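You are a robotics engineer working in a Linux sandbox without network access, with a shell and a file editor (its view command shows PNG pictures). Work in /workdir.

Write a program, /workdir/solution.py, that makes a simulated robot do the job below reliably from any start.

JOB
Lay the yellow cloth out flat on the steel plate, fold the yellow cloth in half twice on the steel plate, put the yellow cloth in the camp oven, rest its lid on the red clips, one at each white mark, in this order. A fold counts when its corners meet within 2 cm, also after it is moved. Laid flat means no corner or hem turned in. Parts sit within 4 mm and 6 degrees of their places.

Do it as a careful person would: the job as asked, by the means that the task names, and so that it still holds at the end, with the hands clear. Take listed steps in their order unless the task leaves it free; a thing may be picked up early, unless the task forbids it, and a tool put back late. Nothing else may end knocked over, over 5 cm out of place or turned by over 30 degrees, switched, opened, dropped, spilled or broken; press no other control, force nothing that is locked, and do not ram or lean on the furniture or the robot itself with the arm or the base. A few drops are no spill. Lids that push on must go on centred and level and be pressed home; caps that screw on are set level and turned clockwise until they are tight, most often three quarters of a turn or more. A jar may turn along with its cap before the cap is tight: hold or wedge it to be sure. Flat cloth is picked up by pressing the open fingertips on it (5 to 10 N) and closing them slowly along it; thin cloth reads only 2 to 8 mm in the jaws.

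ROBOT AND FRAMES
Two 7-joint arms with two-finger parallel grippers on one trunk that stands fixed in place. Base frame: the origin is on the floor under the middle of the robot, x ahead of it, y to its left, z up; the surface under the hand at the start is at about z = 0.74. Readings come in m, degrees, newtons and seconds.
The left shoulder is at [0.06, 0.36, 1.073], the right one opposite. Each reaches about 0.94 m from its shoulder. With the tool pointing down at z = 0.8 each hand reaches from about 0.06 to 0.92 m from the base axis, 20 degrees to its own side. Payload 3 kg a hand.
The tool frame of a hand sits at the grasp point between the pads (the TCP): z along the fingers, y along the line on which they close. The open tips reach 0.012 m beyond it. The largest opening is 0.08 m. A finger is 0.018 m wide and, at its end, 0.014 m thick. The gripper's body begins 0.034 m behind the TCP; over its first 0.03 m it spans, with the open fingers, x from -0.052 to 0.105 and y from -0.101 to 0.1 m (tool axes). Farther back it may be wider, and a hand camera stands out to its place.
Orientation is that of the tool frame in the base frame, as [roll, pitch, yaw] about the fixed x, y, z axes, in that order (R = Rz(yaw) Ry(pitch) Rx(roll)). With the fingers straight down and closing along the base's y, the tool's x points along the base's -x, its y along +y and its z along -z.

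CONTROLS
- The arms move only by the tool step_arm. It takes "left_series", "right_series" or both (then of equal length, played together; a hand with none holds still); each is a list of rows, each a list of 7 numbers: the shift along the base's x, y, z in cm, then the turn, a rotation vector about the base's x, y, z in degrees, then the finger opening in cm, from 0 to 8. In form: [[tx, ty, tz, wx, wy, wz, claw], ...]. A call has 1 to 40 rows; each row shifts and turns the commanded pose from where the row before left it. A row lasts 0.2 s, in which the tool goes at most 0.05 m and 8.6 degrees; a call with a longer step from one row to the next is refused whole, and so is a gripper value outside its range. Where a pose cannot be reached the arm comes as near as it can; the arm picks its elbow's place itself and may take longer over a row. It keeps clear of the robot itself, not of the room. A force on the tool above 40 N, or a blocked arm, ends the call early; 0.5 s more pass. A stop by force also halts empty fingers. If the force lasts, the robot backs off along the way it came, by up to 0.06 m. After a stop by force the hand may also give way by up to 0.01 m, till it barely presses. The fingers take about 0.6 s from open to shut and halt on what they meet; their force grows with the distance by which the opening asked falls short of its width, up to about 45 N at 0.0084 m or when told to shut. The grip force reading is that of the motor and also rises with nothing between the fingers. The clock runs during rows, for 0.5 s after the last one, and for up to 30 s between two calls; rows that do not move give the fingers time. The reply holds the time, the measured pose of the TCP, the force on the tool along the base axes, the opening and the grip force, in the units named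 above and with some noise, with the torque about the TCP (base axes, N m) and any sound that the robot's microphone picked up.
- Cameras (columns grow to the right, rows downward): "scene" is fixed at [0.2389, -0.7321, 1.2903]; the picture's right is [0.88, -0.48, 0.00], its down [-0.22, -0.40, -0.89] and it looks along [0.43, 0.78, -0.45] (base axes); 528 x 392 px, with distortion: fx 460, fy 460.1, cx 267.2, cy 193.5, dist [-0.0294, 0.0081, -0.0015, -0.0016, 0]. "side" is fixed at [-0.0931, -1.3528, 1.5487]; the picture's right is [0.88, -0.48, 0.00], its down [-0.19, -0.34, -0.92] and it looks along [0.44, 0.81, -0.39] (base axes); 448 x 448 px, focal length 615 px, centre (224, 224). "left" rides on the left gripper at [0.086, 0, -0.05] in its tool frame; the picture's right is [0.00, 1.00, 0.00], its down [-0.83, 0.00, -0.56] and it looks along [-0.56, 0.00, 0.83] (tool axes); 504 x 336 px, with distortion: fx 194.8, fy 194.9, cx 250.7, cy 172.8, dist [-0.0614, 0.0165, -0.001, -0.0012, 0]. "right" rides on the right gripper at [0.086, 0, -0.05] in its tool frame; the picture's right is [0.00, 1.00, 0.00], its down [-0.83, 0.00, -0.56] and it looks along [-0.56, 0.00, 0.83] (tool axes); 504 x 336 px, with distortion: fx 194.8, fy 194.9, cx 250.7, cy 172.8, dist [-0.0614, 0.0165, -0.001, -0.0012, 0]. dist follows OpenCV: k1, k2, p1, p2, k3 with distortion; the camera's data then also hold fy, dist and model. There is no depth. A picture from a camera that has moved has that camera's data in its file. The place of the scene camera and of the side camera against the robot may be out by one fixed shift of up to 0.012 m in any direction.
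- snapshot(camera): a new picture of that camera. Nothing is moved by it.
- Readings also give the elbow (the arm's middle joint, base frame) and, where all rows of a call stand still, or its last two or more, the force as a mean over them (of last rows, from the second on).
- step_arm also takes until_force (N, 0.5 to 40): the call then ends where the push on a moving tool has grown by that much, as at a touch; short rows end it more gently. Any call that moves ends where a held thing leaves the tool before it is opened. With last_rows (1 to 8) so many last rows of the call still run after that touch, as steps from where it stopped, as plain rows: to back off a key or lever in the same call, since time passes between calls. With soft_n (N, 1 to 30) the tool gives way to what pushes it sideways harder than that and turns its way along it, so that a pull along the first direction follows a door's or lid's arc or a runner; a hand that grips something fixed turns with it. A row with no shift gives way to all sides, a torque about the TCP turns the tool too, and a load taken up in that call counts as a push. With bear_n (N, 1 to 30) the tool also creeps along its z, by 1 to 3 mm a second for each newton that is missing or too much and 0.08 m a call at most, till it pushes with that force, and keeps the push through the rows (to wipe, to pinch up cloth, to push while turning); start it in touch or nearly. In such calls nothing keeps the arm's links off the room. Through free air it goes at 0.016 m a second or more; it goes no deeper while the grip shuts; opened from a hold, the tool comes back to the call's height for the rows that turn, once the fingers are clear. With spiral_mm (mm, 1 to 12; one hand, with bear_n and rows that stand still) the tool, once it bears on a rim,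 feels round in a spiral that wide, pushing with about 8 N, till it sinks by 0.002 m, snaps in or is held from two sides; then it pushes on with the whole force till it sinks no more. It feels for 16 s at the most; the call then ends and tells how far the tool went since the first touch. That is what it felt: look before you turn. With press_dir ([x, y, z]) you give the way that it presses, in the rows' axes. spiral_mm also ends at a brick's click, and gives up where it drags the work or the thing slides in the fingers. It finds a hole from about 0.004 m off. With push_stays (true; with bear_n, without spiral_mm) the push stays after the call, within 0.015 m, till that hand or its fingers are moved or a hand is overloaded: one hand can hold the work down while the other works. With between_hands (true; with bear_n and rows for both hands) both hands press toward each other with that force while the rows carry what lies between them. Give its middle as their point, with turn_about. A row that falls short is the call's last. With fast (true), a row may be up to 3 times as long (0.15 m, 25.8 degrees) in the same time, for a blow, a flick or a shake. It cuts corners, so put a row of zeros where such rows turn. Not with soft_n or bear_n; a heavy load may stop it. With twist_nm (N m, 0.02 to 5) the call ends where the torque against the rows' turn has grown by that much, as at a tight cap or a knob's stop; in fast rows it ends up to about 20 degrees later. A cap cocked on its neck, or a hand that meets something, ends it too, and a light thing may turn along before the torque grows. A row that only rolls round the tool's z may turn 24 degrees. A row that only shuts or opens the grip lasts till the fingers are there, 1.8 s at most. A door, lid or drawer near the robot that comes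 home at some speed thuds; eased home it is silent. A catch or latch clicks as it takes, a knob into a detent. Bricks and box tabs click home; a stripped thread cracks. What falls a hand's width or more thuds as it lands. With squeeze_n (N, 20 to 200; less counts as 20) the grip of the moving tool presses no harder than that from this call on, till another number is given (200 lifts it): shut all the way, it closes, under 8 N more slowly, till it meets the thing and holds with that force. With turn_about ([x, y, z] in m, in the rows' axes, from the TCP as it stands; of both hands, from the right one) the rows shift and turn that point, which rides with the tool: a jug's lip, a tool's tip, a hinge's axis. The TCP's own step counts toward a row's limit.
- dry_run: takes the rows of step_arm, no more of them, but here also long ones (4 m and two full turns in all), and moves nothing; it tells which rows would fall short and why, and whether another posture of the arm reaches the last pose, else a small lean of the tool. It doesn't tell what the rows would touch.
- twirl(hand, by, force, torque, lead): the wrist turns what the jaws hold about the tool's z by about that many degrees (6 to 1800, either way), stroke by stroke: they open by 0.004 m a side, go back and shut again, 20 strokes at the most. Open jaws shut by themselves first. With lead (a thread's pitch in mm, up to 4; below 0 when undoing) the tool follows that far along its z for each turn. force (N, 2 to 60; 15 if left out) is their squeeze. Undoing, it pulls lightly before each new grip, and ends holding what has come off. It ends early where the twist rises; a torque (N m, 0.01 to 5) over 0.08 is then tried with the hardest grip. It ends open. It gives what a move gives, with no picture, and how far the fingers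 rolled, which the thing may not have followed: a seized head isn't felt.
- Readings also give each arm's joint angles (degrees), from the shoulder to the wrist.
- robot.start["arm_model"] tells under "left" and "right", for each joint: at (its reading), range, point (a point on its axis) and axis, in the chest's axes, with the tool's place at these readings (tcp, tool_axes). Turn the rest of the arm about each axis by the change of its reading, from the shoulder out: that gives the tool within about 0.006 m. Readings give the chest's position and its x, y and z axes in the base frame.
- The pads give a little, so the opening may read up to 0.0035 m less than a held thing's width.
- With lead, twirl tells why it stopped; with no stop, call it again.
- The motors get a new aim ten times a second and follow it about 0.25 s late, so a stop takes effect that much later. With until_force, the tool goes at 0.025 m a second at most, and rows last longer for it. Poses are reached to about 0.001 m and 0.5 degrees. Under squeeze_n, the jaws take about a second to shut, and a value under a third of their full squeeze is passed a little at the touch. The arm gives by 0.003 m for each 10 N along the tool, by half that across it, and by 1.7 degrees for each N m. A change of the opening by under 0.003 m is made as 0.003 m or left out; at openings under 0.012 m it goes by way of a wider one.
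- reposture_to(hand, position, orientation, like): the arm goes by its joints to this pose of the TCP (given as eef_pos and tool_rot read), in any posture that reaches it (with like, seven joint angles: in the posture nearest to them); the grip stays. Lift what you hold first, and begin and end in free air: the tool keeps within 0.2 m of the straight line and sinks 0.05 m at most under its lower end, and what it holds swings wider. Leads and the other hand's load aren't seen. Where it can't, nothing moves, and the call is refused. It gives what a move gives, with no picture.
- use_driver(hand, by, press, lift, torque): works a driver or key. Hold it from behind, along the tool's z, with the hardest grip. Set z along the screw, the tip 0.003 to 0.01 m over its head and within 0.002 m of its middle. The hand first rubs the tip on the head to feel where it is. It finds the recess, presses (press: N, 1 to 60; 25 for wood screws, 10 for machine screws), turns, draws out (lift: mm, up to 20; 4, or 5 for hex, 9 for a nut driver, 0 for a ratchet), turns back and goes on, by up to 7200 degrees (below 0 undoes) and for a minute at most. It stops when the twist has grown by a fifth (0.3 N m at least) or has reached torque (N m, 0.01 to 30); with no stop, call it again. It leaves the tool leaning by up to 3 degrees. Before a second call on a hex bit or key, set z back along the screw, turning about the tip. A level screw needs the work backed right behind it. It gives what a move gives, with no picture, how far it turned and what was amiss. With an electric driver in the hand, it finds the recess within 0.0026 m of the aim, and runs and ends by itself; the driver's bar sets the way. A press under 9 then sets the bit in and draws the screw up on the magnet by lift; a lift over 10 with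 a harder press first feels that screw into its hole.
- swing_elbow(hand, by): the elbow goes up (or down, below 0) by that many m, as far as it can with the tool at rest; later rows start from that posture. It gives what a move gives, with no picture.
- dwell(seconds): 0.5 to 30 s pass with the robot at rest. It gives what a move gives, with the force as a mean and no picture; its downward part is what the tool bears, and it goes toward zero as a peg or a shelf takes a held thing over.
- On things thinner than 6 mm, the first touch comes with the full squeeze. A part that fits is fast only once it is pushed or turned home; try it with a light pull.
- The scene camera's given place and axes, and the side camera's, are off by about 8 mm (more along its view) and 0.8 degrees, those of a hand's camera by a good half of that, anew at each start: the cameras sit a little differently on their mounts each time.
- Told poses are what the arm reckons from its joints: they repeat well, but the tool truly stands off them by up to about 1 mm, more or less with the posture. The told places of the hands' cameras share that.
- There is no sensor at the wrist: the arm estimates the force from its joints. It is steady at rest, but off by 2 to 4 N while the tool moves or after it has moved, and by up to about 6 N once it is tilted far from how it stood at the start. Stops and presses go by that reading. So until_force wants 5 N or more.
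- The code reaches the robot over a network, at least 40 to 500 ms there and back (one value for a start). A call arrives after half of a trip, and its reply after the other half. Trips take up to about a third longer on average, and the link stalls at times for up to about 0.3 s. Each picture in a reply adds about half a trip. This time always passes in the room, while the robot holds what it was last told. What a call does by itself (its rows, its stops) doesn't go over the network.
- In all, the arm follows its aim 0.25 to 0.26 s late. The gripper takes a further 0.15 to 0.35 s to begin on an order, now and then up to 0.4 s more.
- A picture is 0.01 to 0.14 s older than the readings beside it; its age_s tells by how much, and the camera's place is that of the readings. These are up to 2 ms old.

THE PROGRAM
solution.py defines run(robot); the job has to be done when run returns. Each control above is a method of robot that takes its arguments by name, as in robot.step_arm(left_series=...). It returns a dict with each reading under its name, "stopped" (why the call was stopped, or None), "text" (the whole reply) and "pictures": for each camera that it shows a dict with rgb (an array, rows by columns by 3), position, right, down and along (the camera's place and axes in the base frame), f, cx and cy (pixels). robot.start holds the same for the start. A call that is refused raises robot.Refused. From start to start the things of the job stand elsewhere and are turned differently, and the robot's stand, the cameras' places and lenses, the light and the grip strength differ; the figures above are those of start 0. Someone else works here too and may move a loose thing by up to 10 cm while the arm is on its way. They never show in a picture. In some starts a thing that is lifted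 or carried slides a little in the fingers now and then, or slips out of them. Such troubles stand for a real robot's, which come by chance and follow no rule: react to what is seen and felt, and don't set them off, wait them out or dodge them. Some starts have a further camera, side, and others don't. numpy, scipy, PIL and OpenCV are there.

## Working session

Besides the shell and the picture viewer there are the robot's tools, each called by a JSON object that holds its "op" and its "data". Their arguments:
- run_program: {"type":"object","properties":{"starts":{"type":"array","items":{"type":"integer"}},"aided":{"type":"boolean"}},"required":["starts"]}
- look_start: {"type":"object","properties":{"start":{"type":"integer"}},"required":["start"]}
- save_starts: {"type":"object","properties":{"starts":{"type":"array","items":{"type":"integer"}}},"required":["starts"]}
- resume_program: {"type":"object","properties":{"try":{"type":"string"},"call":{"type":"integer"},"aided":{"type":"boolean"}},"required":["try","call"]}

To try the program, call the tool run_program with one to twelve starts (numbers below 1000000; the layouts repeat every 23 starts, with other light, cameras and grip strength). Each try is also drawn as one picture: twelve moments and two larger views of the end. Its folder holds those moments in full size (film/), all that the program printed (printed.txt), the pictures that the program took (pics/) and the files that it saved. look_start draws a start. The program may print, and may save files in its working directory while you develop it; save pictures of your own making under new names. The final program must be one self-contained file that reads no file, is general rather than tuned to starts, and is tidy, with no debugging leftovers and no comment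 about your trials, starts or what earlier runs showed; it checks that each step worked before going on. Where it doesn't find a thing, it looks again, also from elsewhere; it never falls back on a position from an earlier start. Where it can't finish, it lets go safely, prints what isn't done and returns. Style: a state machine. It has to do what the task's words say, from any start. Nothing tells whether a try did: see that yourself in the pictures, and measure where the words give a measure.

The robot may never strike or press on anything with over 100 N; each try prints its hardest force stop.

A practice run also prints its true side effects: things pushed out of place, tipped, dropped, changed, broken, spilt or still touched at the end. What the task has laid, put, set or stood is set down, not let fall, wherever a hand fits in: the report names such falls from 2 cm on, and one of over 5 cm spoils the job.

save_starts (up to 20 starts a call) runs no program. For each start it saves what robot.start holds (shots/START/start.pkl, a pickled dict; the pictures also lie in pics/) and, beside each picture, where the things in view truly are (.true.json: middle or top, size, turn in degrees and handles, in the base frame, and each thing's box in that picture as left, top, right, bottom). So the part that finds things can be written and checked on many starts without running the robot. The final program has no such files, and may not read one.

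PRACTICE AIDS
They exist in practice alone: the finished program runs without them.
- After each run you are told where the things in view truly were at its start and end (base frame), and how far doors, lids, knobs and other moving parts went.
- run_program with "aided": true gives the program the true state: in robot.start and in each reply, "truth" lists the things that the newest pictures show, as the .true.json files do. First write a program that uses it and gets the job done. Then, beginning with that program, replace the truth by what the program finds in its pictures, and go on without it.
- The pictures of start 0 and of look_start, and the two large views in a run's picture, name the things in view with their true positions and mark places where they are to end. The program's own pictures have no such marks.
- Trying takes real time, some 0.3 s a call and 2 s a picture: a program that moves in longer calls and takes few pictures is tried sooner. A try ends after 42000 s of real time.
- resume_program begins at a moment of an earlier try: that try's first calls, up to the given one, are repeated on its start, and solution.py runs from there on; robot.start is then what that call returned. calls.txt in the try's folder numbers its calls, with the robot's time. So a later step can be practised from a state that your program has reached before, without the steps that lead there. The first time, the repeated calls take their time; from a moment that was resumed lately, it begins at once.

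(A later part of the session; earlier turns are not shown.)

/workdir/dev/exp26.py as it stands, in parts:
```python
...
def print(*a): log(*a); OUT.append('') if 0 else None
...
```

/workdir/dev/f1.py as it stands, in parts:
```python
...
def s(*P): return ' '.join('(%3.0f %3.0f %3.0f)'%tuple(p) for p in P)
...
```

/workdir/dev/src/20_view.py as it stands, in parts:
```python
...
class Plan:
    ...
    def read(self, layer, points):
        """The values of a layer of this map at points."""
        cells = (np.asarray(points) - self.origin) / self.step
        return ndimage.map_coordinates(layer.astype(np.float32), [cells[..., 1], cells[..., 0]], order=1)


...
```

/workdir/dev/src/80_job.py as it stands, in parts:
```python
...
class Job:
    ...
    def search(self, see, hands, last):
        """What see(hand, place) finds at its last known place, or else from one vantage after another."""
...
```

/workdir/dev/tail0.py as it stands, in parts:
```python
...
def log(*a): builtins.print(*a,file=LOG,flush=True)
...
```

```bash
cd /workdir/dev; cat exp37.py; cat exp38.py; cat seq.py; cat ctx.sh; cat lib.py; grep -H OUT ../runs/097_start*/log.txt | sed 's/.*_start//; s/\/log.txt:OUT//; s/E([^)]*)/E/g' | cut -c1-620
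```

```text
_print=print
def print(*a): log(*a)
V1=[dict(op1=3.5,F1=7),dict(op1=6,F1=10)]
V2=[dict(mode='P',op=6,F=10,push=0.028),dict(mode='P',op=6.6,F=10,push=0.03),dict(mode='H',op=6,F=8,push=0.028)]
class Cyc(Job):
    n1=n2=0
    def fold_once(self):
        i=(self.k+self.n1)%len(V1); self.n1+=1; VAR.update(V1[i]); log('FOLD1',i,V1[i]); OUT.append('a%d'%i); return Job.fold_once(self)
    def fold_again(self):
        i=(self.k//2+self.n2)%len(V2); self.n2+=1; VAR.update(V2[i]); log('FOLD2',i,V2[i]); OUT.append('b%d'%i); return Job.fold_again(self)
    def draw_oven(self):
        self.done=0
        return self.spread if self.arms.state['t']<TMAX-150 else None
    def inspect(self):
        return Job.inspect(self) if self.arms.state['t']<TMAX or self.done else None
TMAX=1300
def run(robot):
    job=Cyc(robot); job.k=variant(robot); VAR['pic']=1
    try: job.run()
    except Exception: log(traceback.format_exc()); OUT.append('CRASH')
    log('OUT',*OUT)
CALL={11:186,12:263,13:163,14:253,16:152,18:177,19:236,20:390,21:208,22:329}
def soft(F,to=2.2,u=0.004): return [('p',F),('c',to,F),('u',u,None),('c',0,0)]
def hd(draw=28,lift=12,F=5): return [('p',3),('m',None,(0,3)),('H','l')]+soft(7)+[('m',(draw,4),(draw,0)),('m',(0,lift-4),None),('l',),('H','r'),('p',F),('c',4,F),('l',),('c',2.2,F),('l',),('u',0.004,None),('c',0,0),('l',)]
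def run(robot):
    V=pop(); job=restore(robot,'097_start%d'%V['s']); L=job.laundry; P=job.plate; arms=job.arms
    def truth():
        arms.truth=robot.snapshot(camera='scene')['truth']; return 1000*corners(job)[order]
    def rep(t):
        d=(truth()-S0)[:,:2]@unit(box.yaw+90)*(-1,-1,1,1); res.append(t+'[%.0f %.0f %.0f %.0f]'%tuple(d))
    def rel(t,yaw,Q):
        res.append(t+errs(job,2)+''.join('(%.0f %.0f %.0f)'%tuple(q) for q in (Q-Q.mean(0))@spin(UP,yaw)))
    res=[]
    try:
        TAG[0]='strip'; box=Cloth(job.arms.look('left'),P.point(-0.02,0.04),0.28,P).box(); S=corners(job)
        z=np.argsort(S[:,1]); R,Lf=z[:2],z[2:]; order=[Lf[np.argmax(S[Lf,2])],Lf[np.argmin(S[Lf,2])],R[np.argmin(S[R,2])],R[np.argmax(S[R,2])]]
        S0=1000*S[order]
        ahead=unit(box.yaw); spacing=V.get('sp',0.112); middle = box.centre + (box.size[0] / 2 - V.get('edge',0.007) - spacing / 2) * ahead
        L.outward=True; H=HH=HANDS
        for k,(d,op,F,to) in enumerate(V.get('pre',[])):
            R=('left',); p=box.centre+(box.size[0]/2-d/1000)*ahead; TAG[0]='arch'
            if k==0: L.approach('left',Pose(p,tool(box.yaw),op))
            else: arms.move({'left':Pose(at(arms.tcp('left'),P.z+0.03),None,op)},{'left':Pose(at(p,P.z+0.03))},step=0.01); arms.arrive({'left':Pose(at(p,P.z+0.025),tool(box.yaw))})
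            L.press(R,F); arms.work(R,[op]*3,bear_n=F)
            with suppress(Slipped): arms.work(R,[*np.arange(op-0.5,to,-0.5),to],bear_n=F)
            rep('p%d'%d); arms.look('left')
        if 'pre' in V: arms.move({'left':Pose(at(arms.tcp('left'),P.z+0.022))},{'left':Pose(None,None,4)},{'left':Pose(at(arms.tcp('left'),P.z+0.07))},step=0.01)
        if 'one' in V:
            H=HH=('right',); middle=box.centre+V['one']*ahead
            L.pair=lambda m,sp,yaw=0,pitch=0,roll=0,opening=None: {'right':Pose(m,tipped(yaw,pitch)@tool(yaw+90),opening)}
            L.approach('right',Pose(middle,tool(box.yaw),V['op']))
        else: L.approach_pair(middle, spacing, box.yaw - 90, V['op'])
        TAG[0]='arch'
        for st in V['prog']:
            k=st[0]
            if k=='H': H={'l':('left',),'r':('right',),'b':HANDS}[st[1]]
            if k=='m': arms.move({h:Pose(arms.tcp(h)+at(d[0]*ahead,d[1])/1000,tipped(box.yaw+180,d[2])@arms.axes(h) if len(d)>2 else None) for h,d in zip(HANDS,st[1:]) if d},step=0.005,turn=2)
            if k=='p': L.press(H,st[1]); arms.work(H,[arms.opening[H[0]]]*4,bear_n=st[1])
            if k=='c':
                to,F=st[1:3]; r=st[3] if len(st)>3 else 0.5
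                for _ in range(4):
                    w=100*max(arms.width(h) for h in H); ops=[*np.arange(w+np.sign(to-w)*r,max(to,0.2),np.sign(to-w)*r),to]
                    with suppress(Slipped):
                        arms.work(H,ops,**({'bear_n':F} if F else {})); break
                if to==0: arms.shut(H,**({'bear_n':F} if F else {}))
                rep('c%g'%to)
            if k=='u': arms.move({h:Pose(arms.tcp(h)+st[1]*UP,None,st[2]) for h in H},step=0.005)
            if k=='l': arms.look('right')
        res.append('w%.1f/%.1f' % tuple(1000 * arms.width(hand) for hand in HANDS))
        goal,yaw,across=P.point(-0.105,0.055),P.yaw-3,box.yaw-90
        def way(ahead,height,pitch=0,op=None): return L.pair(at(goal+ahead*unit(yaw),P.z+height),spacing,yaw,pitch,opening=op)
        arms.move(L.pair(at(middle,P.z+0.11),spacing,across),L.pair(at(middle,P.z+0.145),spacing,max(across,-65)),step=0.02)
        edge=(P.brink-P.local(goal)[0])/np.cos(np.radians(yaw-P.yaw))
        arms.move(way(0,0.17),way(edge-0.055,0.165),way(edge-0.055,0.06),step=0.025); Q=truth(); res.append('hang z[%.0f %.0f %.0f %.0f]'%tuple((Q-Q.mean(0))[:,2]))
        crease=CLOTH/4-V.get('loop',0.03); push=V.get('push',0.028)
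        arms.move(way(edge + 0.03, 0.05), way(crease - 0.022, 0.04, 5), way(crease, 0.026, 5), step=0.02)
        arms.work(HH, [1, 2, 3, 3])
        arms.move(way(crease + push, 0.028, 5), way(crease + push, 0.05, 5), step=0.012)
        TAG[0]='stack'; b=L.see().box(); log(b); rel('end'+f3(b.size),b.yaw,1000*corners(job)[order])
    except Exception: log(traceback.format_exc()); res.append('EXC')
    print(*res); log('OUT',V,*res)
exec(open('/workdir/dev/lib.py').read())
# seq.py cols size run_start:first-last ...
ims=[]; cols=int(sys.argv[1]); size=int(sys.argv[2])
for a in sys.argv[3:]:
    r,rg=a.split(':'); lo,hi=map(int,rg.split('-')); last=None
    V=[(n,newview(f)) for n in range(lo,hi+1) for f in ['/workdir/runs/%s/v%03d.pkl'%(r.replace('_','_start'),n)] if glob.glob(f)]
    V=[(n,v) for n,v in V if v.tag=='inspect']
    for i,(n,v) in enumerate(V):
        try: c=Cloth(v,v.plate.point(-0.03,0.04),0.215,v.plate)
        except Trouble: continue
        if last is not None and abs(c.area-last.area)<0.001 and length(c.centre-last.centre)<0.004: continue
        last=c; ims.append(cv2.resize(draw_cloth(v,c,'%s %d'%(r[4:],n)),(size,size),interpolation=cv2.INTER_AREA))
tile(ims,cols)
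#!/bin/bash
# ctx.sh run_start pattern nbefore [nth]
grep -v '^    \|^  File\|^Traceback\|^<run_path\|^$\|^Box\|^rim \| *dtype' /workdir/runs/$1/log.txt | sed 's/ (the readings.*//; s/; the commanded.*//; s/: the force on the tool passed its limit//; s/, approached as far as the arm can//' > /tmp/l.txt
n=$(grep -n "$2" /tmp/l.txt | sed -n "${4:-1}p" | cut -d: -f1); sed -n "$((n-$3)),$((n+${5:-0}))p" /tmp/l.txt | cut -c1-175
import glob, pickle, json, sys
exec(''.join(open(f).read() for f in sorted(glob.glob('/workdir/dev/src/*.py'))))
def LOGRIM(*a): pass
def oldview(path, mount=np.zeros(6)):
    o=pickle.load(open(path,'rb')); h,c=list(o['pictures'].items())[0]; s=o['state']
    v=View(c,np.array(s[h+'_eef_pos']),Rotation.from_euler('xyz',s[h+'_tool_rot'],degrees=True).as_matrix(),s[h+'_grip_width'],mount,np.array([0.1,0,4.5]))
    v.rgb=c['rgb']; v.truth=o.get('truth',[]); v.hand=h; v.tcp=np.array(s[h+'_eef_pos']); v.R=Rotation.from_euler('xyz',s[h+'_tool_rot'],degrees=True).as_matrix(); return v
def rgbplan(v,plan):
    px=v.project(at(plan.xy,plan.z)).astype('f4'); return cv2.remap(v.rgb[:,:,::-1],px,None,cv2.INTER_CUBIC)
def tile(ims,cols,path='/tmp/c.png'):
    h=max(i.shape[0] for i in ims); w=max(i.shape[1] for i in ims); out=[]
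    for i in ims:
        o=np.zeros((h,w,3),np.uint8); o[:i.shape[0],:i.shape[1]]=i; out.append(o)
    while len(out)%cols: out.append(out[0]*0)
    cv2.imwrite(path,np.vstack([np.hstack(out[i:i+cols]) for i in range(0,len(out),cols)]))

def draw_cloth(v,c,label=''):
    im=rgbplan(v,c.plan).copy(); P=lambda p:tuple(np.round((np.asarray(p)[:2]-c.plan.origin)/c.plan.step).astype(int).tolist())
    for p in c.outline[::2]: im[P(p)[1],P(p)[0]]=(255,255,0)
    H=c.hems(1 if 'heap' in label else 2)
    for h in H:
        cv2.line(im,P(h.start),P(h.end),(0,0,255) if h.shade>0 else (255,0,255),2)
        if h.leg_at_start: cv2.circle(im,P(h.start),5,(0,255,0),2)
    for t in getattr(v,'truth',[]):
        if t['name']=='yellow cloth':
            for p in t['own_corners']: cv2.circle(im,P(p),3,(255,0,0),-1)
    im=np.ascontiguousarray(im.transpose(1,0,2)[::-1,::-1])
    cv2.putText(im,'%s %.2f %s'%(label,c.area/CLOTH**2,'' if c.whole else 'cut'),(4,14),0,0.5,(0,255,255))
    cv2.putText(im,' '.join('%.0f'%(h.span*1000) for h in H),(4,32),0,0.5,(0,255,255))
    return im

def newview(path):
    o=pickle.load(open(path,'rb')); v=oldview(path,o['mount']); v.tag=o['tag']; v.plate=Plate(**o['plate']) if o['plate'] else None; return v
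_dc=draw_cloth
def draw_cloth(v,c,label=''):
    im=_dc(v,c,label); n=im.shape[0]-1
    g=max(c.hem_grips(),key=lambda g:g.worth-0.0004*abs(wrap(g.yaw)),default=None)
    if g and 'heap' not in label:
        for p,o in zip(g.points,g.corners):
            q=(p-c.plan.origin)/c.plan.step; cv2.drawMarker(im,(int(n-q[1]),int(n-q[0])),(0,160,0) if o else (0,0,0),cv2.MARKER_TILTED_CROSS,12,3)
    return im
11 0.32 0.63 s-48 0.62 d148 0.94 s12 0.95 o193 1.04 sm 1.06 E a1 F1[6 6]2.1/2.6 b2 F2[38]3.1/6.5 0.28 0.33 0.49 s-70 0.51 0.42 0.47 s-48 0.47 d109 0.76 o190 1.04 sm 1.04 E a0 F1[7 18]2.1/1.8 b0 F2[33]5.2/4.9 0.54 s-103 0.53 o157 0.51 unfold 0.36 !hang 0.36 0.49 s80 0.49 !hang 0.51 !spread 0.49 0.52 s-105 0.52 0.55 s89 0.56 s0 0.56 !spread
12 0.32 0.62 s12 0.62 d105 0.77 o155 0.87 sm 0.87 s-104 0.86 d192 0.95 s18 0.95 o195 1.07 sm 1.06 E a0 F1[6 7]2.0/2.0 b0 F2[27]4.4/3.6 0.56 !hang 0.56 0.59 0.38 0.54 s30 0.55 d83 0.87 s-6 0.86 o195 1.04 sm 1.04 E a1 F1[9 15]2.4/2.8 b1 F2[32]4.8/5.6 0.48 !hang 0.48 0.52 s83 0.54 o197 0.52 unfold !unfold 0.19 0.31 0.48 s100 0.51 o203
13 0.32 0.62 d93 0.87 o194 1.07 sm 1.07 E a1 F1[4 5]2.3/2.3 b0 F2[12]2.9/4.6 0.49 s-48 0.48 d96 0.79 o195 1.05 sm 1.04 s75 0.99 s105 0.88 s-30 0.94 s0 0.96 d192 0.92 s0 0.91 o195 1.03 sm 1.06 E 1.03 sm 1.06 E a0 F1[6 7]2.0/2.0 b1 F2[12]3.2/6.1 0.47 !hang 0.48 0.61 s-18 0.61 d94 0.51 unfold 0.44 !hang 0.25 0.55 o194 0.99 sm 1.03 E
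14/log.txt:    i=(self.k//2+self.n2)%len(V2); self.n2+=1; VAR.update(V2[i]); log('FOLD2',i,V2[i]); OUT.append('b%d'%i); return Job.fold_again(self)
14 0.33 0.65 d112 0.82 s0 0.81 o194 0.83 s-102 0.85 s12 0.84 o199 1.07 sm 1.06 E 1.07 E a0 F1[4 6]2.3/1.9 b1 F2[16]6.0/5.7 0.43 0.41 !hang 0.40 0.40 !hang 0.40 0.34 0.60 s101 0.61 s0 0.61 o184 1.05 sm 1.05 E 1.05 E a1 F1[4 14]2.5/2.7 b2 !fold_again F2[65]1.9/3.5 0.38 s86 0.38 d127 0.84 s6 0.85 o194 1.03 sm
15 0.33 0.64 s-42 0.63 d118 0.77 o194 0.73 s78 0.73 o164 0.92 sm 0.92 s75 0.79 s105 0.78 s6 0.80 d164 0.85 s6 0.84 o194 0.92 sm 0.93 s-103 0.78 s-12 0.78 s-12 0.76 d190 0.92 s18 0.92 o200 1.05 sm 1.04 E 1.04 E a1 F1[22 26]2.3/2.7 s78 0.53 d86 0.51 unfold 0.38 0.42 0.46 0.43 s79 0.44 s6 0.51 !spread 0.19 0.31 0.53 s73 0.53 s-6 0.54 o203 0.98 sm 1.03 s-105
16 0.33 0.74 s-18 0.76 s-12 0.78 o200 1.00 sm 1.06 E a0 F1[4 10]2.0/2.0 b2 F2[24]3.9/3.9 s77 0.30 0.32 0.32 s18 0.32 d98 0.36 unfold 0.37 0.38 s94 0.41 d109 0.71 s-100 0.65 o169 0.98 sm 1.03 E 1.05 E a1 F1[20 22]10.5/3.9 b0 F2[35]4.3/3.9 0.44 0.39 0.60 s68 0.68 s-18 0.67 s0 0.71 o189
17 0.33 0.61 !spread 0.30 0.51 s-42 0.49 d112 0.81 o190 1.06 sm 1.06 E a1 F1[12 31]2.2/2.2 sq F1[12 31]2.2/2.2 b2 F2[92]2.9/9.4 s168 0.32 !hang 0.32 !hang 0.32 0.46 !hang 0.46 0.54 s-102 0.55 o214 1.05 sm 1.05 E 1.06 sm 1.05 E a0 F1[5 11]2.2/2.2 b0 F2[18]6.1/6.5 0.29 s69 0.29 0.60 s-30 0.59 d121 0.89 s6 0.87 o190 1.00 sm 1.04 E a1 F1[8 19]2.9/4.3 b1 F2[36]6.8/4.0
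18 0.33 0.64 d97 0.73 o195 1.03 sm 1.04 E 1.05 E a0 F1[9 10]1.9/1.9 b0 F2[20]3.1/5.3 0.33 s-96 0.33 !hang 0.33 0.63 s-66 0.59 !spread 0.58 s0 0.61 !spread 0.58 s-6 0.62 o200 0.43 unfold 0.28 0.57 s12 0.58 d152 0.77 s71 0.76 o157 0.98 sm 1.04 E 1.04 E a1 F1[9 21]3.4/4.3 b1 F2[36]6.2/3.7 !hang !inspect !inspect !inspect !inspect !inspect !inspect !inspect !inspect !inspect !inspect !inspect
19 0.33 0.61 d82 0.74 o194 1.05 sm 1.05 s-105 1.04 sm 1.05 sm 1.05 E 1.06 E 1.07 E a1 F1[4 4]3.2/2.4 b0 F2[26]6.2/5.0 0.41 0.53 s-65 0.52 s-12 0.51 d106 0.72 s80 0.74 s6 0.75 s12 0.76 o190 1.07 sm 1.06 E 1.06 E a0 F1[8 21]2.2/2.1 b1 F2[30]3.2/7.5 0.57 s-122 0.49 s12 0.51 s-30 0.52 o191 0.99 sm 1.02 E 1.02 E a1 F1[9 14]2.9/5.0 b2 F2[34]5.0/12.3
20 0.32 0.63 s-36 0.64 d113 0.76 o163 0.81 s71 0.81 o194 1.05 sm 1.06 E 1.06 E 1.06 sm 1.06 E d199 0.97 o196 1.06 sm 1.06 E 1.06 E 1.06 E a0 F1[6 9]2.2/2.2 b1 F2[18]3.2/5.8 0.48 0.45 s74 0.45 0.46 0.42 !hang 0.42 !hang 0.42 0.37 0.52 0.65 o170 0.82 s81 0.79 o193 1.02 sm 1.04 E a1 F1[4 7]2.2/2.2 b2 F2[12]3.2/5.4
21 0.32 0.61 s12 0.62 s12 0.62 d82 0.70 o193 1.03 sm 1.04 sm 1.04 E a1 F1[8 9]2.7/2.3 b1 F2[24]4.3/5.5 0.49 s-12 0.49 o196 1.02 sm 1.04 E a0 F1[3 10]2.3/2.0 b2 F2[24]6.6/4.3 0.36 s18 0.36 d100 0.34 unfold 0.30 0.39 0.50 s-36 0.50 d125 0.80 s85 0.74 s0 0.74 o159 0.88 sm 0.90 s-105 0.81 d196 0.89 o192 1.02 sm
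22 0.32 0.59 d113 0.81 s0 0.81 !spread 0.78 s-100 0.76 o192 0.94 sm 0.95 s74 0.93 s24 0.89 d198 0.94 s6 0.93 o194 1.02 sm 1.03 E a0 F1[2 4]2.2/2.5 b2 F2[13]3.6/4.5 0.33 0.61 0.50 s68 0.51 s-48 0.52 s18 0.52 s-30 0.52 0.49 s78 0.49 0.40 s0 0.40 d99 0.38 unfold 0.28 0.36 0.40 !hang 0.40 0.47 0.36 !hang 0.36 0.33
```

```bash
cd /workdir/dev; ./ctx.sh 097_start18 'F2\|FOLD2' 0 2 60 | cut -c1-170
```

```text
FOLD2 1 {'mode': 'P', 'op': 6.6, 'F': 10, 'push': 0.03}
  1082.8 l(642 71 1016) q-22/-35/19 y-179 w65.7 F(-3 0 0) r(612 -267 991) q-19/16/43 y-90 w66.3 F(0 -1 -1)  
  1090.3 l(645 276 961) q21/4/60 y-135 w65.7 F(1 -1 0) r(645 -64 961) q-3/16/26 y45 w66.3 F(-0 -1 0)  
  1095.3 l(709 127 851) q50/-39/74 y-182 w65.7 F(1 -1 -2) r(598 130 852) q-29/9/30 y-2 w66.3 F(1 -1 1)  
  1096.7 l(709 127 786) q46/-41/70 y-182 w65.7 F(-0 -0 -0) r(598 130 786) q-26/10/26 y-2 w66.3 F(0 0 -0)  
  1097.8 l(709 127 759) q44/-42/68 y-182 w65.7 F(0 -1 -1) r(598 131 760) q-25/11/24 y-2 w66.3 F(-1 -3 0)  
  1099.4 l(708 127 754) q44/-42/67 y-182 w65.7 F(1 1 10) r(601 132 757) q-25/11/24 y-2 w66.3 F(-3 -2 11) {'bear_n': 10} 
  1108.9 l(708 126 754) q44/-42/67 y-182 w6.2 F(2 -1 9) r(602 132 757) q-25/11/24 y-2 w3.7 F(2 -1 10) {'bear_n': 10} 
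  1110.0 l(708 126 754) q44/-42/67 y-182 w6.2 F(2 -1 10) r(602 132 757) q-25/11/24 y-2 w3.7 F(2 -0 9) {'bear_n': 10} 
STEP pinch 6.2/3.7
  1115.0 l(662 196 906) q46/-15/43 y-93 w5.9 F(0 -3 -2) r(656 84 906) q15/10/40 y87 w3.4 F(-0 4 1)  
STEP hang (633 92 788)(643 94 772)(665 98 769)(662 81 785) 0.07 0.92
  1118.5 l(494 205 801) q41/-16/14 y-93 w5.9 F(-0 -2 0) r(488 93 800) q19/15/12 y87 w3.4 F(-0 0 0)  
  1121.6 l(698 195 768) q30/-21/27 y-94 w5.9 F(-1 -2 2) r(693 83 768) q12/9/28 y88 w3.4 F(-1 0 1)  
STEP laid (586 93 755)(574 104 746)(583 100 741)(601 78 741) 0.21 0.783
  1124.5 l(698 196 768) q30/-21/27 y-94 w29.8 F(-1 -1 1) r(693 82 768) q12/8/27 y88 w29.5 F(0 -2 0)  
  1126.3 l(729 192 791) q30/-20/32 y-93 w29.8 F(-0 0 -1) r(722 82 791) q11/8/34 y88 w29.5 F(-1 -2 -1)  
  1127.4 l(728 192 841) q33/-18/36 y-93 w29.8 F(0 0 -3) r(721 81 841) q12/8/37 y88 w29.5 F(-0 -0 -0)  
  1130.2 l(728 193 881) q35/-16/39 y-93 w29.8 F(-1 0 -0) r(565 -274 991) q15/30/42 y87 w29.5 F(0 -0 -0)  
  1131.5 l(728 192 981) q39/-11/50 y-93 w79.7 F(-1 0 0)  
  1135.3 l(620 126 1016) q-20/-42/16 y-179 w79.7 F(0 2 1)  
  1136.5 l(620 126 1016) q-20/-41/16 y-179 w79.7 F(0 2 1)  
look 52 inspect left 1136.5 (589 91 755)(576 103 746)(584 101 741)(601 78 741) 0.25 0.774
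  1137.8 r(565 -274 992) q15/30/42 y88 w29.5 F(-1 0 -0)  
  1139.3 l(659 110 1016) q-18/-34/17 y-179 w39.7 F(-1 2 0)  
  1142.8 l(703 113 881) q2/-2/49 y-94 w39.7 F(-1 0 0)  
  1144.4 l(702 113 786) q2/-3/41 y-94 w39.7 F(-0 -1 -1)  
  1145.5 l(702 113 759) q2/-3/39 y-94 w39.7 F(0 -1 -0)  
  1147.0 l(704 112 755) q3/-3/39 y-94 w39.7 F(-2 -1 7) {'bear_n': 7} 
  1149.4 l(685 114 756) q3/-4/36 y-94 w7.7 F(3 -1 6) {'bear_n': 7} 
  1150.5 l(685 114 756) q3/-4/36 y-94 w7.7 F(3 -0 7) {'bear_n': 7} 
  1153.3 l(603 138 1077) q6/-1/65 y-90 w7.4 F(-1 0 -2)  
  1154.4 l(604 138 1076) q6/-1/65 y-90 w7.4 F(-1 0 -1)  
  1158.6 l(671 151 821) q3/-3/39 y-90 w0.0 F(-0 1 -1)  stopped in row 17 (left hand): the held thing left the tool
hang: a hand lost its hold
  1160.5 l(671 151 839) q4/-3/41 y-90 w50.2 F(-1 -0 -2) r(565 -274 1009) q15/30/45 y88 w49.9 F(1 -0 -1)  
  1161.5 l(671 151 881) q4/-3/45 y-90 w50.2 F(0 0 -2) r(564 -274 992) q15/30/42 y88 w49.9 F(0 1 -1)  
  1162.8 l(671 151 980) q5/-2/56 y-90 w80.0 F(1 -0 -1)  
  1166.2 l(620 126 1015) q-20/-42/16 y-179 w80.0 F(-1 2 -1)  
  1167.3 l(620 126 1015) q-20/-41/16 y-179 w80.0 F(-1 1 -0)  
look 53 inspect left 1167.3 (402 176 1)(628 64 1)(601 206 29)(572 204 11) 0.43 0.044
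  1168.9 l(660 110 1016) q-18/-34/17 y-179 w80.0 F(-1 2 1) r(612 -266 992) q15/26/43 y88 w80.0 F(-2 0 1)  
  1178.4 l(550 350 1000) q24/3/49 y-0 w80.0 F(1 -0 -2) r(550 -250 1000) q23/2/50 y0 w80.0 F(-1 -1 -1)  
  1180.8 r(659 -220 1000) q22/-6/70 y-0 w80.0 F(-1 -1 -1)  
look 54 find_things right 1180.8 (402 176 1)(628 64 1)(601 206 29)(572 204 11) 0.43 0.044
  1183.4 r(680 30 960) q22/-12/80 y0 w80.0 F(-0 -0 0)  
look 55 find_things right 1183.4 (402 176 1)(628 64 1)(601 206 29)(572 204 11) 0.43 0.044
  1187.3 r(700 51 920) q34/-29/68 y90 w80.0 F(-0 -1 1)  
look 56 find_things right 1187.3 (402 176 1)(628 64 1)(601 206 29)(572 204 11) 0.43 0.044
  1191.6 r(660 -20 971) q45/-56/40 y179 w80.0 F(2 -0 -1)  
look 57 find_things right 1191.6 (402 176 1)(628 64 1)(601 206 29)(572 204 11) 0.43 0.044
  1198.7 r(552 -248 1000) q36/2/50 y0 w80.0 F(-0 -2 1)  
  1200.4 l(660 400 999) q25/-9/70 y0 w80.0 F(-1 -1 -1)  
look 58 find_things left 1200.4 (402 176 1)(628 64 1)(601 206 29)(572 204 11) 0.43 0.044
  1203.1 l(700 118 960) q26/-11/89 y0 w80.0 F(1 -1 -2)  
look 59 find_things left 1203.1 (402 176 1)(628 64 1)(601 206 29)(572 204 11) 0.43 0.044
  1207.2 l(721 101 922) q41/-32/62 y-90 w80.0 F(-1 -2 -1)  
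look 60 find_things left 1207.2 (402 176 1)(628 64 1)(601 206 29)(572 204 11) 0.43 0.044
  1211.4 l(739 240 968) q54/-53/40 y-179 w80.0 F(-0 -0 -0)  
look 61 find_things left 1211.4 (402 176 1)(628 64 1)(601 206 29)(572 204 11) 0.43 0.044
  1217.5 l(552 350 1001) q53/8/50 y0 w80.0 F(1 1 -1)  
```

```bash
cd /workdir/runs; python3 - <<'E'
import glob,re
n=0
for f in sorted(glob.glob('*/log.txt')):
    L=open(f).read().split('\n'); tag=''
    for i,l in enumerate(L):
        if 'left the tool' in l and 'bear_n' not in l and l.startswith('  ') and not l.startswith('    '):
            m=re.findall(r'([lr])\((\d+) (-?\d+) (\d+)\)[^w]*w([\d.]+)',l)
            if not m or max(int(x[3]) for x in m)<790: continue
            prev=[x for x in L[max(0,i-3):i] if x.startswith('  ')]
            pm=re.findall(r'([lr])\((\d+) (-?\d+) (\d+)\)[^w]*w([\d.]+)',prev[-1]) if prev else ''
            nx=[x for x in L[i:i+40] if re.match(r'\w+: ',x) and not x.startswith('<')]
            print(f[:-8],l.split()[0],' '.join('%s(%s %s %s)w%s'%x for x in pm),'->',' '.join('%s(%s %s %s)w%s'%x for x in m),re.search(r'row \d+ \((\w+)',l).group(0) if re.search(r'row \d+ \((\w+)',l) else '',nx[0].split(':')[0] if nx else '')
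E
```

```text
025_start3 213.6 l(632 152 754)w0.9 -> l(630 151 893)w0.0 row 5 (left 
026_start0 123.0 l(723 188 1009)w1.9 r(722 61 1010)w4.2 -> l(725 217 1011)w1.9 r(728 33 1010)w0.0 row 6 (right 
028_start1 177.2 l(658 184 755)w2.6 r(676 32 755)w6.1 -> l(657 189 821)w2.4 r(675 26 820)w0.0 row 4 (right 
028_start8 339.9 l(812 172 756)w5.1 -> l(812 174 866)w0.0 row 4 (left 
031_start10 233.6 l(671 232 938)w2.2 r(671 75 938)w2.2 -> l(672 244 942)w0.0 r(673 66 942)w2.2 row 6 (left 
031_start5 240.3 l(740 225 755)w8.2 r(609 89 755)w2.4 -> l(739 228 816)w0.0 r(608 86 818)w2.4 row 4 (left 
032_start1 152.1 l(729 198 755)w2.0 r(625 67 755)w7.7 -> l(625 212 957)w2.0 r(626 37 958)w0.0 row 9 (right 
032_start2 153.7 l(640 225 755)w5.0 r(654 63 755)w2.8 -> l(636 226 838)w0.0 r(650 55 837)w2.5 row 4 (left 
055_start101 280.7 l(828 297 799)w11.8 -> l(751 196 801)w0.0 row 9 (left 
055_start110 300.2 r(674 100 783)w11.8 -> r(675 100 858)w0.0 row 10 (right 
068_start3 1686.1 r(619 -385 983)w18.6 -> r(617 -385 982)w0.0 row 1 (right 
068_start5 1080.4 l(675 208 756)w3.0 r(632 114 756)w7.4 -> l(672 210 825)w2.9 r(631 107 824)w0.0 row 4 (right spread
068_start5 1372.4 l(623 174 957)w2.9 r(625 75 958)w2.4 -> l(624 199 960)w0.0 r(625 50 959)w2.4 row 13 (left spread
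068_start5 2480.3 r(610 -384 988)w18.2 -> r(682 -292 986)w0.0 row 4 (right 
068_start6 1564.8 l(701 229 756)w4.6 -> l(546 190 1075)w0.0 row 16 (left hang
097_start15 1087.7 l(624 207 959)w1.9 r(623 42 958)w1.5 -> l(783 242 1009)w1.9 r(784 77 1009)w0.0 row 6 (right spread
097_start17 135.2 l(711 194 756)w6.1 r(641 131 756)w4.3 -> l(709 197 824)w0.0 r(638 124 821)w2.2 row 4 (left spread
097_start18 1158.6 l(604 138 1076)w7.4 -> l(671 151 821)w0.0 row 17 (left hang
```

```bash
cd /workdir/dev; cat f1.py; python3 - <<'E'
import glob,re
import numpy as np
rows=[]
for f in sorted(glob.glob('/workdir/runs/097_*/log.txt'))+sorted(glob.glob('/workdir/runs/068_*/log.txt')):
    T=open(f).read()
    for m in re.finditer(r'look (\d+) inspect left [\d.]+ ((?:\([^)]*\)){4}) [^\n]*\nBox\(centre=array\(\[([^\]]*)\]\), yaw=(?:np.float64\()?([-\d.e]+)\)?, size=array\(\[([^\]]*)\]\), side_gaps=array\(\[([^\]]*)\]\), corner_gaps=array\(\[([^\]]*)\]',T):
        C=np.array([[float(x) for x in c.split()] for c in re.findall(r'\(([^)]*)\)',m.group(2))])
        a=lambda s:np.array([float(x) for x in s.split(',')])*1000
        size=a(m.group(5)); D=np.sort(np.linalg.norm(C[:,None]-C[None],axis=2),1)
        if 120<size[0]<165 and 255<size[1]<300 and D[:,1].max()<45:
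            rows.append((D[:,1].max(),f[14:-8],m.group(1),D[:,1].min(),float(m.group(4)),size,a(m.group(6)),a(m.group(7))))
for r in sorted(rows,key=lambda r:r[0]): print('%.0f %.0f'%(r[0],r[3]),r[1],r[2],'yaw%.1f'%r[4],np.round(r[5]).astype(int),np.round(r[6]).astype(int),np.round(r[7]).astype(int))
E
```

```text
import sys,glob,re,numpy as np
def C(l):
    m=re.findall(r'\((-?\d+) (-?\d+) (-?\d+)\)',l); return np.array(m,float) if len(m)==4 else None
def s(*P): return ' '.join('(%3.0f %3.0f %3.0f)'%tuple(p) for p in P)
for d in sorted(glob.glob('/workdir/runs/%s_start*'%sys.argv[1]),key=lambda s:int(s.split('start')[1])):
    L=open(d+'/log.txt').read().split('\n'); last=None; stage=0; prev=None
    for i,l in enumerate(L):
        if l.startswith('look') and C(l) is not None:
            last=C(l)
            if stage==1 and 'inspect' in l:
                Q=last[order]; print('%3s'%d.split('start')[1],l.split()[1],v1,'%9s'%w,order,'off L%+.0f R%+.0f'%off,'hang',s(H[0]-H[1],H[3]-H[2]),'end',s(Q[0]-Q[1],Q[3]-Q[2])); stage=0
        if l.startswith('FOLD1'):
            c=last.mean(0); order=[int(np.argmax((last-c)[:,:2]@a)) for a in ((-1,1),(1,1),(1,-1),(-1,-1))]; stage=1; v1='a'+l.split()[1]; F=last[order]; off=None
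        if stage==1 and off is None and 'bear_n' in l:
            a,b=[np.array(m,float) for m in re.findall(r'[lr]\((-?\d+) (-?\d+) (-?\d+)\)',l)]; n=np.array([(a-b)[1],-(a-b)[0],0]); n/=np.linalg.norm(n); off=(((F[0]+F[1])/2-a)@n*-1,((F[2]+F[3])/2-a)@n*-1)
        if l.startswith('STEP pinch'): w=l.split()[2]
        if l.startswith('STEP hang') and C(l) is not None: H=C(l)[order]
4 4 097_start19 28 yaw1.7 [136 277] [8 2 3 3] [4 2 0 0]
4 2 097_start22 32 yaw-0.7 [138 276] [7 2 4 2] [0 2 1 4]
5 4 097_start13 21 yaw-0.2 [141 279] [3 2 2 2] [0 1 0 0]
6 4 097_start14 28 yaw0.5 [142 280] [2 3 3 2] [0 0 3 0]
6 3 068_start6 18 yaw0.6 [139 278] [2 3 2 2] [0 1 1 0]
6 5 068_start8 42 yaw-0.1 [139 278] [3 2 4 2] [0 6 0 0]
6 6 097_start11 22 yaw-1.2 [139 279] [14  2  7  2] [0 1 4 8]
6 5 068_start6 67 yaw0.4 [139 278] [6 3 4 2] [1 3 2 5]
7 6 097_start12 26 yaw0.9 [138 277] [2 2 5 4] [0 0 3 0]
7 2 068_start6 33 yaw2.0 [139 278] [3 2 4 2] [3 1 3 0]
7 6 097_start13 44 yaw0.3 [141 280] [2 2 3 2] [0 3 0 0]
7 4 097_start20 65 yaw0.4 [140 276] [3 2 4 2] [0 0 0 0]
7 5 068_start10 19 yaw1.1 [137 276] [5 2 2 2] [0 0 0 0]
9 6 097_start20 44 yaw-1.3 [140 278] [2 4 2 3] [4 0 1 0]
9 8 097_start21 24 yaw-0.2 [139 275] [4 2 4 2] [0 1 1 0]
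10 4 068_start3 55 yaw-0.9 [140 279] [3 2 2 2] [0 2 0 0]
10 9 097_start18 23 yaw-0.3 [140 277] [4 2 3 2] [2 2 0 0]
10 3 097_start21 34 yaw1.2 [139 277] [2 1 2 3] [0 0 4 0]
10 4 097_start16 19 yaw0.5 [138 278] [4 2 3 2] [0 0 0 0]
11 5 068_start5 41 yaw-0.7 [141 279] [2 2 4 2] [0 3 0 0]
11 5 097_start17 44 yaw1.1 [138 277] [8 1 5 3] [0 1 2 1]
11 11 068_start9 39 yaw-4.8 [137 281] [4 4 4 2] [6 6 2 0]
11 11 068_start9 40 yaw-4.7 [138 281] [4 5 4 2] [7 6 3 0]
11 11 068_start9 41 yaw-4.8 [137 281] [4 4 4 3] [7 6 3 0]
11 11 068_start9 42 yaw-4.8 [137 281] [4 5 4 3] [7 6 3 0]
11 11 068_start9 43 yaw-4.8 [138 281] [4 5 4 2] [7 6 3 0]
11 11 068_start9 44 yaw-4.7 [137 281] [4 5 4 2] [6 6 2 0]
11 11 068_start9 45 yaw-4.7 [137 281] [4 5 4 2] [7 6 3 0]
11 11 068_start9 46 yaw-4.7 [137 281] [4 5 4 3] [7 6 2 0]
11 11 068_start9 47 yaw-4.8 [137 281] [4 5 4 2] [6 6 3 0]
11 11 068_start9 48 yaw-4.8 [137 281] [4 4 4 2] [6 6 3 0]
12 6 068_start3 21 yaw-0.1 [140 277] [5 2 2 3] [0 1 0 0]
13 12 068_start8 60 yaw-6.8 [136 280] [ 2 13  2  2] [9 0 3 0]
13 12 068_start8 61 yaw-6.8 [136 281] [ 3 14  2  3] [10  0  3  0]
13 12 068_start8 62 yaw-6.8 [136 281] [ 2 13  2  2] [10  0  3  0]
13 12 068_start8 63 yaw-6.8 [136 281] [ 2 14  2  3] [10  0  3  0]
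13 12 068_start8 64 yaw-6.8 [136 281] [ 3 14  3  2] [10  0  3  0]
13 12 068_start8 65 yaw-6.8 [136 280] [ 3 13  3  2] [9 0 3 0]
13 12 068_start8 66 yaw-6.8 [136 281] [ 3 13  2  2] [10  0  3  0]
13 12 068_start8 67 yaw-6.8 [136 281] [ 3 14  2  2] [10  0  3  0]
13 12 068_start8 68 yaw-6.8 [136 280] [ 2 13  3  2] [9 0 3 0]
13 12 068_start8 69 yaw-6.8 [136 280] [ 3 13  2  2] [10  0  3  0]
13 12 097_start12 52 yaw-21.4 [140 264] [ 8 17 10  3] [17  9  9  5]
14 9 097_start19 58 yaw0.6 [128 275] [5 2 6 2] [1 1 0 0]
14 4 097_start14 48 yaw0.4 [135 278] [5 2 3 1] [0 1 1 3]
15 9 097_start12 41 yaw-0.9 [136 279] [12  5  4  3] [3 4 4 8]
15 7 068_start5 101 yaw-1.1 [141 279] [2 2 5 3] [0 3 4 0]
17 9 068_start9 23 yaw5.6 [138 282] [3 2 2 4] [0 0 2 1]
17 4 068_start7 25 yaw-0.3 [142 278] [3 2 2 2] [0 4 1 0]
18 7 097_start11 37 yaw-1.1 [137 280] [8 4 4 3] [3 4 3 1]
19 8 097_start17 57 yaw-1.5 [132 275] [3 2 6 3] [1 0 6 0]
20 19 097_start12 46 yaw-17.9 [140 274] [5 3 7 2] [2 4 4 0]
21 9 097_start18 51 yaw-2.1 [127 278] [7 1 5 3] [0 3 9 0]
21 8 097_start19 45 yaw-1.9 [137 278] [4 6 2 4] [6 2 1 0]
22 20 097_start16 38 yaw3.7 [139 281] [4 2 5 3] [3 5 1 5]
26 22 097_start15 40 yaw-0.2 [135 280] [10  4  6  4] [ 0 10  5  4]
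31 12 097_start17 23 yaw-3.8 [140 282] [5 3 4 5] [0 1 6 3]
31 12 097_start17 25 yaw1.0 [139 283] [5 3 5 4] [0 1 7 2]
```

```bash
cd /workdir/dev; for s in 11 12 22 15; do echo $s $(grep -n 'FOLD\|^look' ../runs/097_start$s/log.txt | awk '/FOLD2/{f=1} f&&/look/{printf "%s ",$2; f=0}') last $(grep -c '^look' ../runs/097_start$s/log.txt); done; python3 seq.py 7 225 097_11:38-60 097_22:33-70 097_12:42-60
```

```text
11 23 38 last 53
12 27 42 last 52
22 33 last 53
15 last 56
```

View /tmp/c.png

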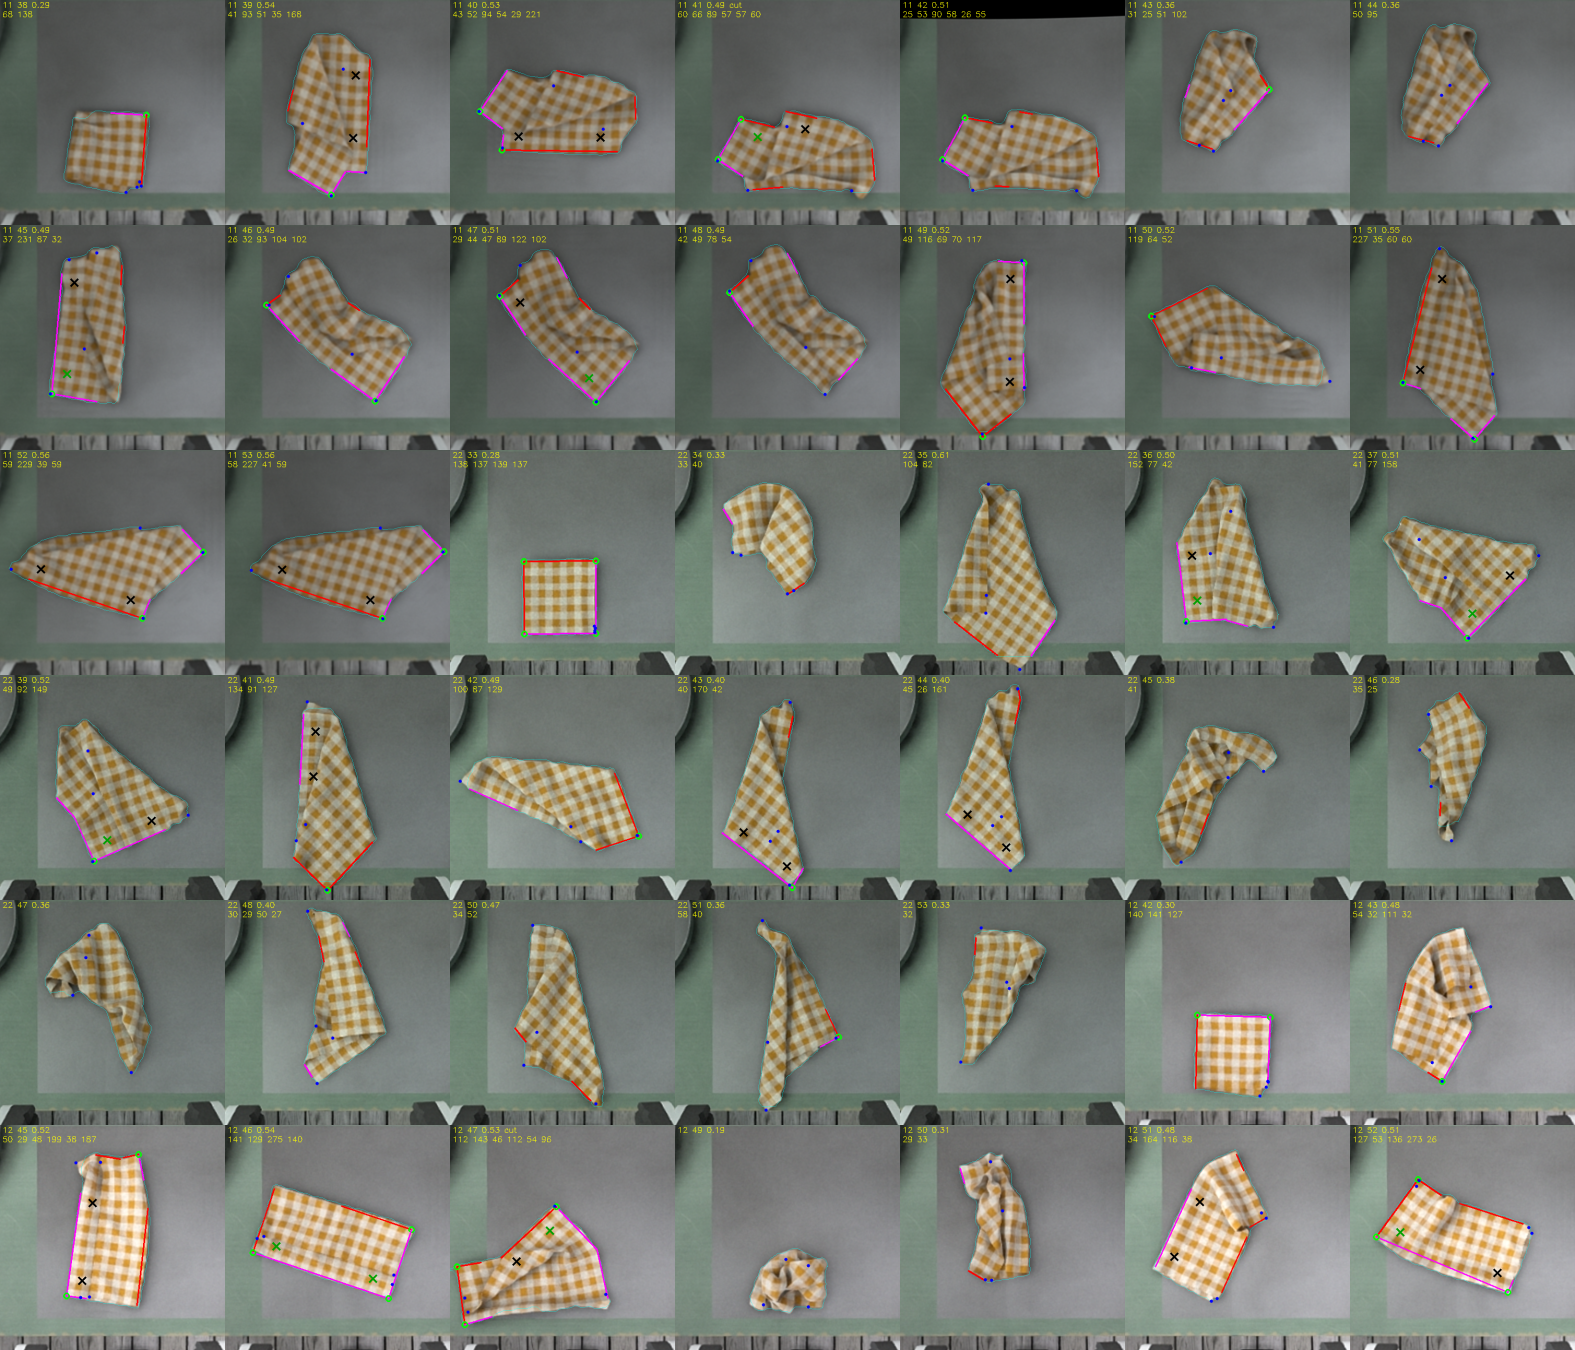

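```bash
cd /workdir/dev; python3 - <<'E'
import glob,re
for f in sorted(glob.glob('/workdir/runs/097_*/log.txt')):
    L=open(f).read().split('\n'); out=[]; w=None; seen=False
    for i,l in enumerate(L):
        if l.startswith('FOLD2'): out.append('|'); seen=True
        if "'bear_n': 7" in l and 'STEP' not in L[i+1] and 'bear_n' not in L[i+1]:
            w='/'.join(re.findall(r' w([\d.]+)',l))
        if re.match(r'(hang|spread|unfold): ',l): out.append('%s!%s'%(w,l[0:2]+l.split()[2][:4])); w=None
        if l.startswith('look') and 'inspect' in l and w:
            out.append('%s>%s'%(w,l.split()[-2])); w=None
    print(f[19:-8],*out)
E
```

```text
tart11 2.9>0.56 2.1/2.1>0.88 3.9/2.1>0.95 | 3.1>0.27 7.5>0.27 2.3>0.29 8.3>0.45 4.2>0.38 1.6>0.44 2.6/7.0>0.7 2.1/2.3>0.97 | 2.1>0.48 2.3/4.4>0.45 3.6>0.32 0.0!haclot 3.4>0.45 0.0!haclot 0.0/3.9!spclot 2.6>0.47 2.3>0.52 3.4/0.0!spclot
tart12 2.4>0.56 4.0/2.0>0.72 2.4/2.4>0.81 2.0/2.4>0.9 2.4/2.4>0.99 | 2.0>0.52 0.0!haclot 4.0>0.54 2.4>0.34 2.4>0.49 2.4/2.4>0.81 1.6/2.4>0.98 | 2.4>0.43 1.6!halitt 2.8>0.48 6.4/2.0>0.49 3.2!unlitt 4.0>0.28 3.2>0.44
tart13 8.7>0.55 2.6/2.3>0.79 2.0/2.6>0.99 | 2.6>0.45 2.6/3.5>0.72 2.0/2.0>0.98 2.9/2.6>0.86 2.3/2.6>0.95 | 2.3>0.42 2.0!halitt 2.9>0.55 3.8/2.9>0.47 2.3>0.39 1.4!halitt 4.1>0.5 3.5/2.9>0.92
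tart14 2.7>0.58 3.9/2.0>0.75 2.6/2.4>0.76 2.5/3.4>1.0 | 2.4>0.37 2.2>0.38 0.0!haclot 3.1>0.36 0.0!haclot 3.7>0.29 2.7>0.54 2.5/2.2>0.97 | 2.1>0.22 4.3>0.32 2.7/2.3>0.77 2.7/2.9>0.95
tart15 2.3>0.57 2.1/7.6>0.72 3.6/6.3>0.7 2.5/2.5>0.87 2.5/2.7>0.79 3.2/4.0>0.86 4.0/2.1>0.85 3.4/2.9>0.98 5.0/4.2>0.47 2.3>0.35 2.9>0.39 5.7>0.42 5.3>0.4 4.2/1.5!sphand 5.5>0.28 2.1>0.5 2.7/3.8>0.93
tart16 3.1>0.67 2.7/2.3>0.94 | 3.9>0.26 7.0>0.27 3.1>0.29 3.5/3.9>0.31 2.7>0.33 2.7>0.35 2.3/2.7>0.66 2.3/5.1>0.9 | 2.7>0.39 2.0>0.37 2.3>0.55
tart17 6.5>0.55 6.1/4.3!sphand 2.5>0.47 3.2/4.0>0.76 3.2/2.2>0.97 | 5.4>0.3 0.0!haclot 1.4!halitt 5.8>0.44 0.0!haclot 2.5>0.49 5.8/5.0>0.98 | 8.6>0.25 4.3>0.55 5.8/6.1>0.82 2.2/2.9>0.92 |
tart18 2.5>0.58 3.1/2.2>0.67 3.1/2.2>0.98 | 5.3>0.29 0.0!haclot 5.3>0.58 0.0/2.2!spclot 0.0/2.2!spclot 0.9/6.2>0.4 2.5>0.24 1.9>0.52 2.8/8.4>0.69 2.2/2.8>0.91 | 7.7!hahand
tart19 3.7>0.55 2.2/3.8>0.67 2.9/5.1>0.98 | 3.8>0.37 4.5>0.49 3.7/4.3>0.67 4.6/2.6>0.99 | 5.6>0.52 6.1/7.7>0.93 | 5.0>0.26
tart20 2.2>0.57 2.2/6.1>0.72 2.2/2.2>0.77 2.2/2.9>0.99 2.2/2.2>0.91 2.5/2.5>0.99 | 2.2>0.44 2.5>0.42 2.2>0.42 2.5>0.38 0.0!haclot 0.0!haclot 3.2>0.34 1.8>0.52 2.5>0.6 4.0/5.0>0.77 3.2/6.5>0.96 | 3.2>0.26
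tart21 2.7>0.55 3.5/2.0>0.64 2.0/2.0>0.98 | 2.3>0.45 2.3/2.0>0.96 | 6.6>0.26 3.1>0.34 8.6/2.7>0.3 6.2>0.27 2.0>0.36 2.7>0.47 2.7/2.7>0.75 2.3/2.3>0.83 2.3/2.3>0.84 2.0/2.0>0.95
tart22 2.5>0.54 3.9/2.2>0.76 0.0/2.2!spclot 2.2/2.2>0.88 4.5/2.2>0.89 3.4/2.2>0.95 | 3.6>0.26 5.3>0.3 4.2>0.58 4.5>0.47 3.9>0.47 3.1>0.37 8.7/5.6>0.34 4.8>0.25 8.4>0.33 3.6>0.37 0.0!haclot 4.8>0.43 5.0>0.35 0.0!haclot 3.9>0.3
```

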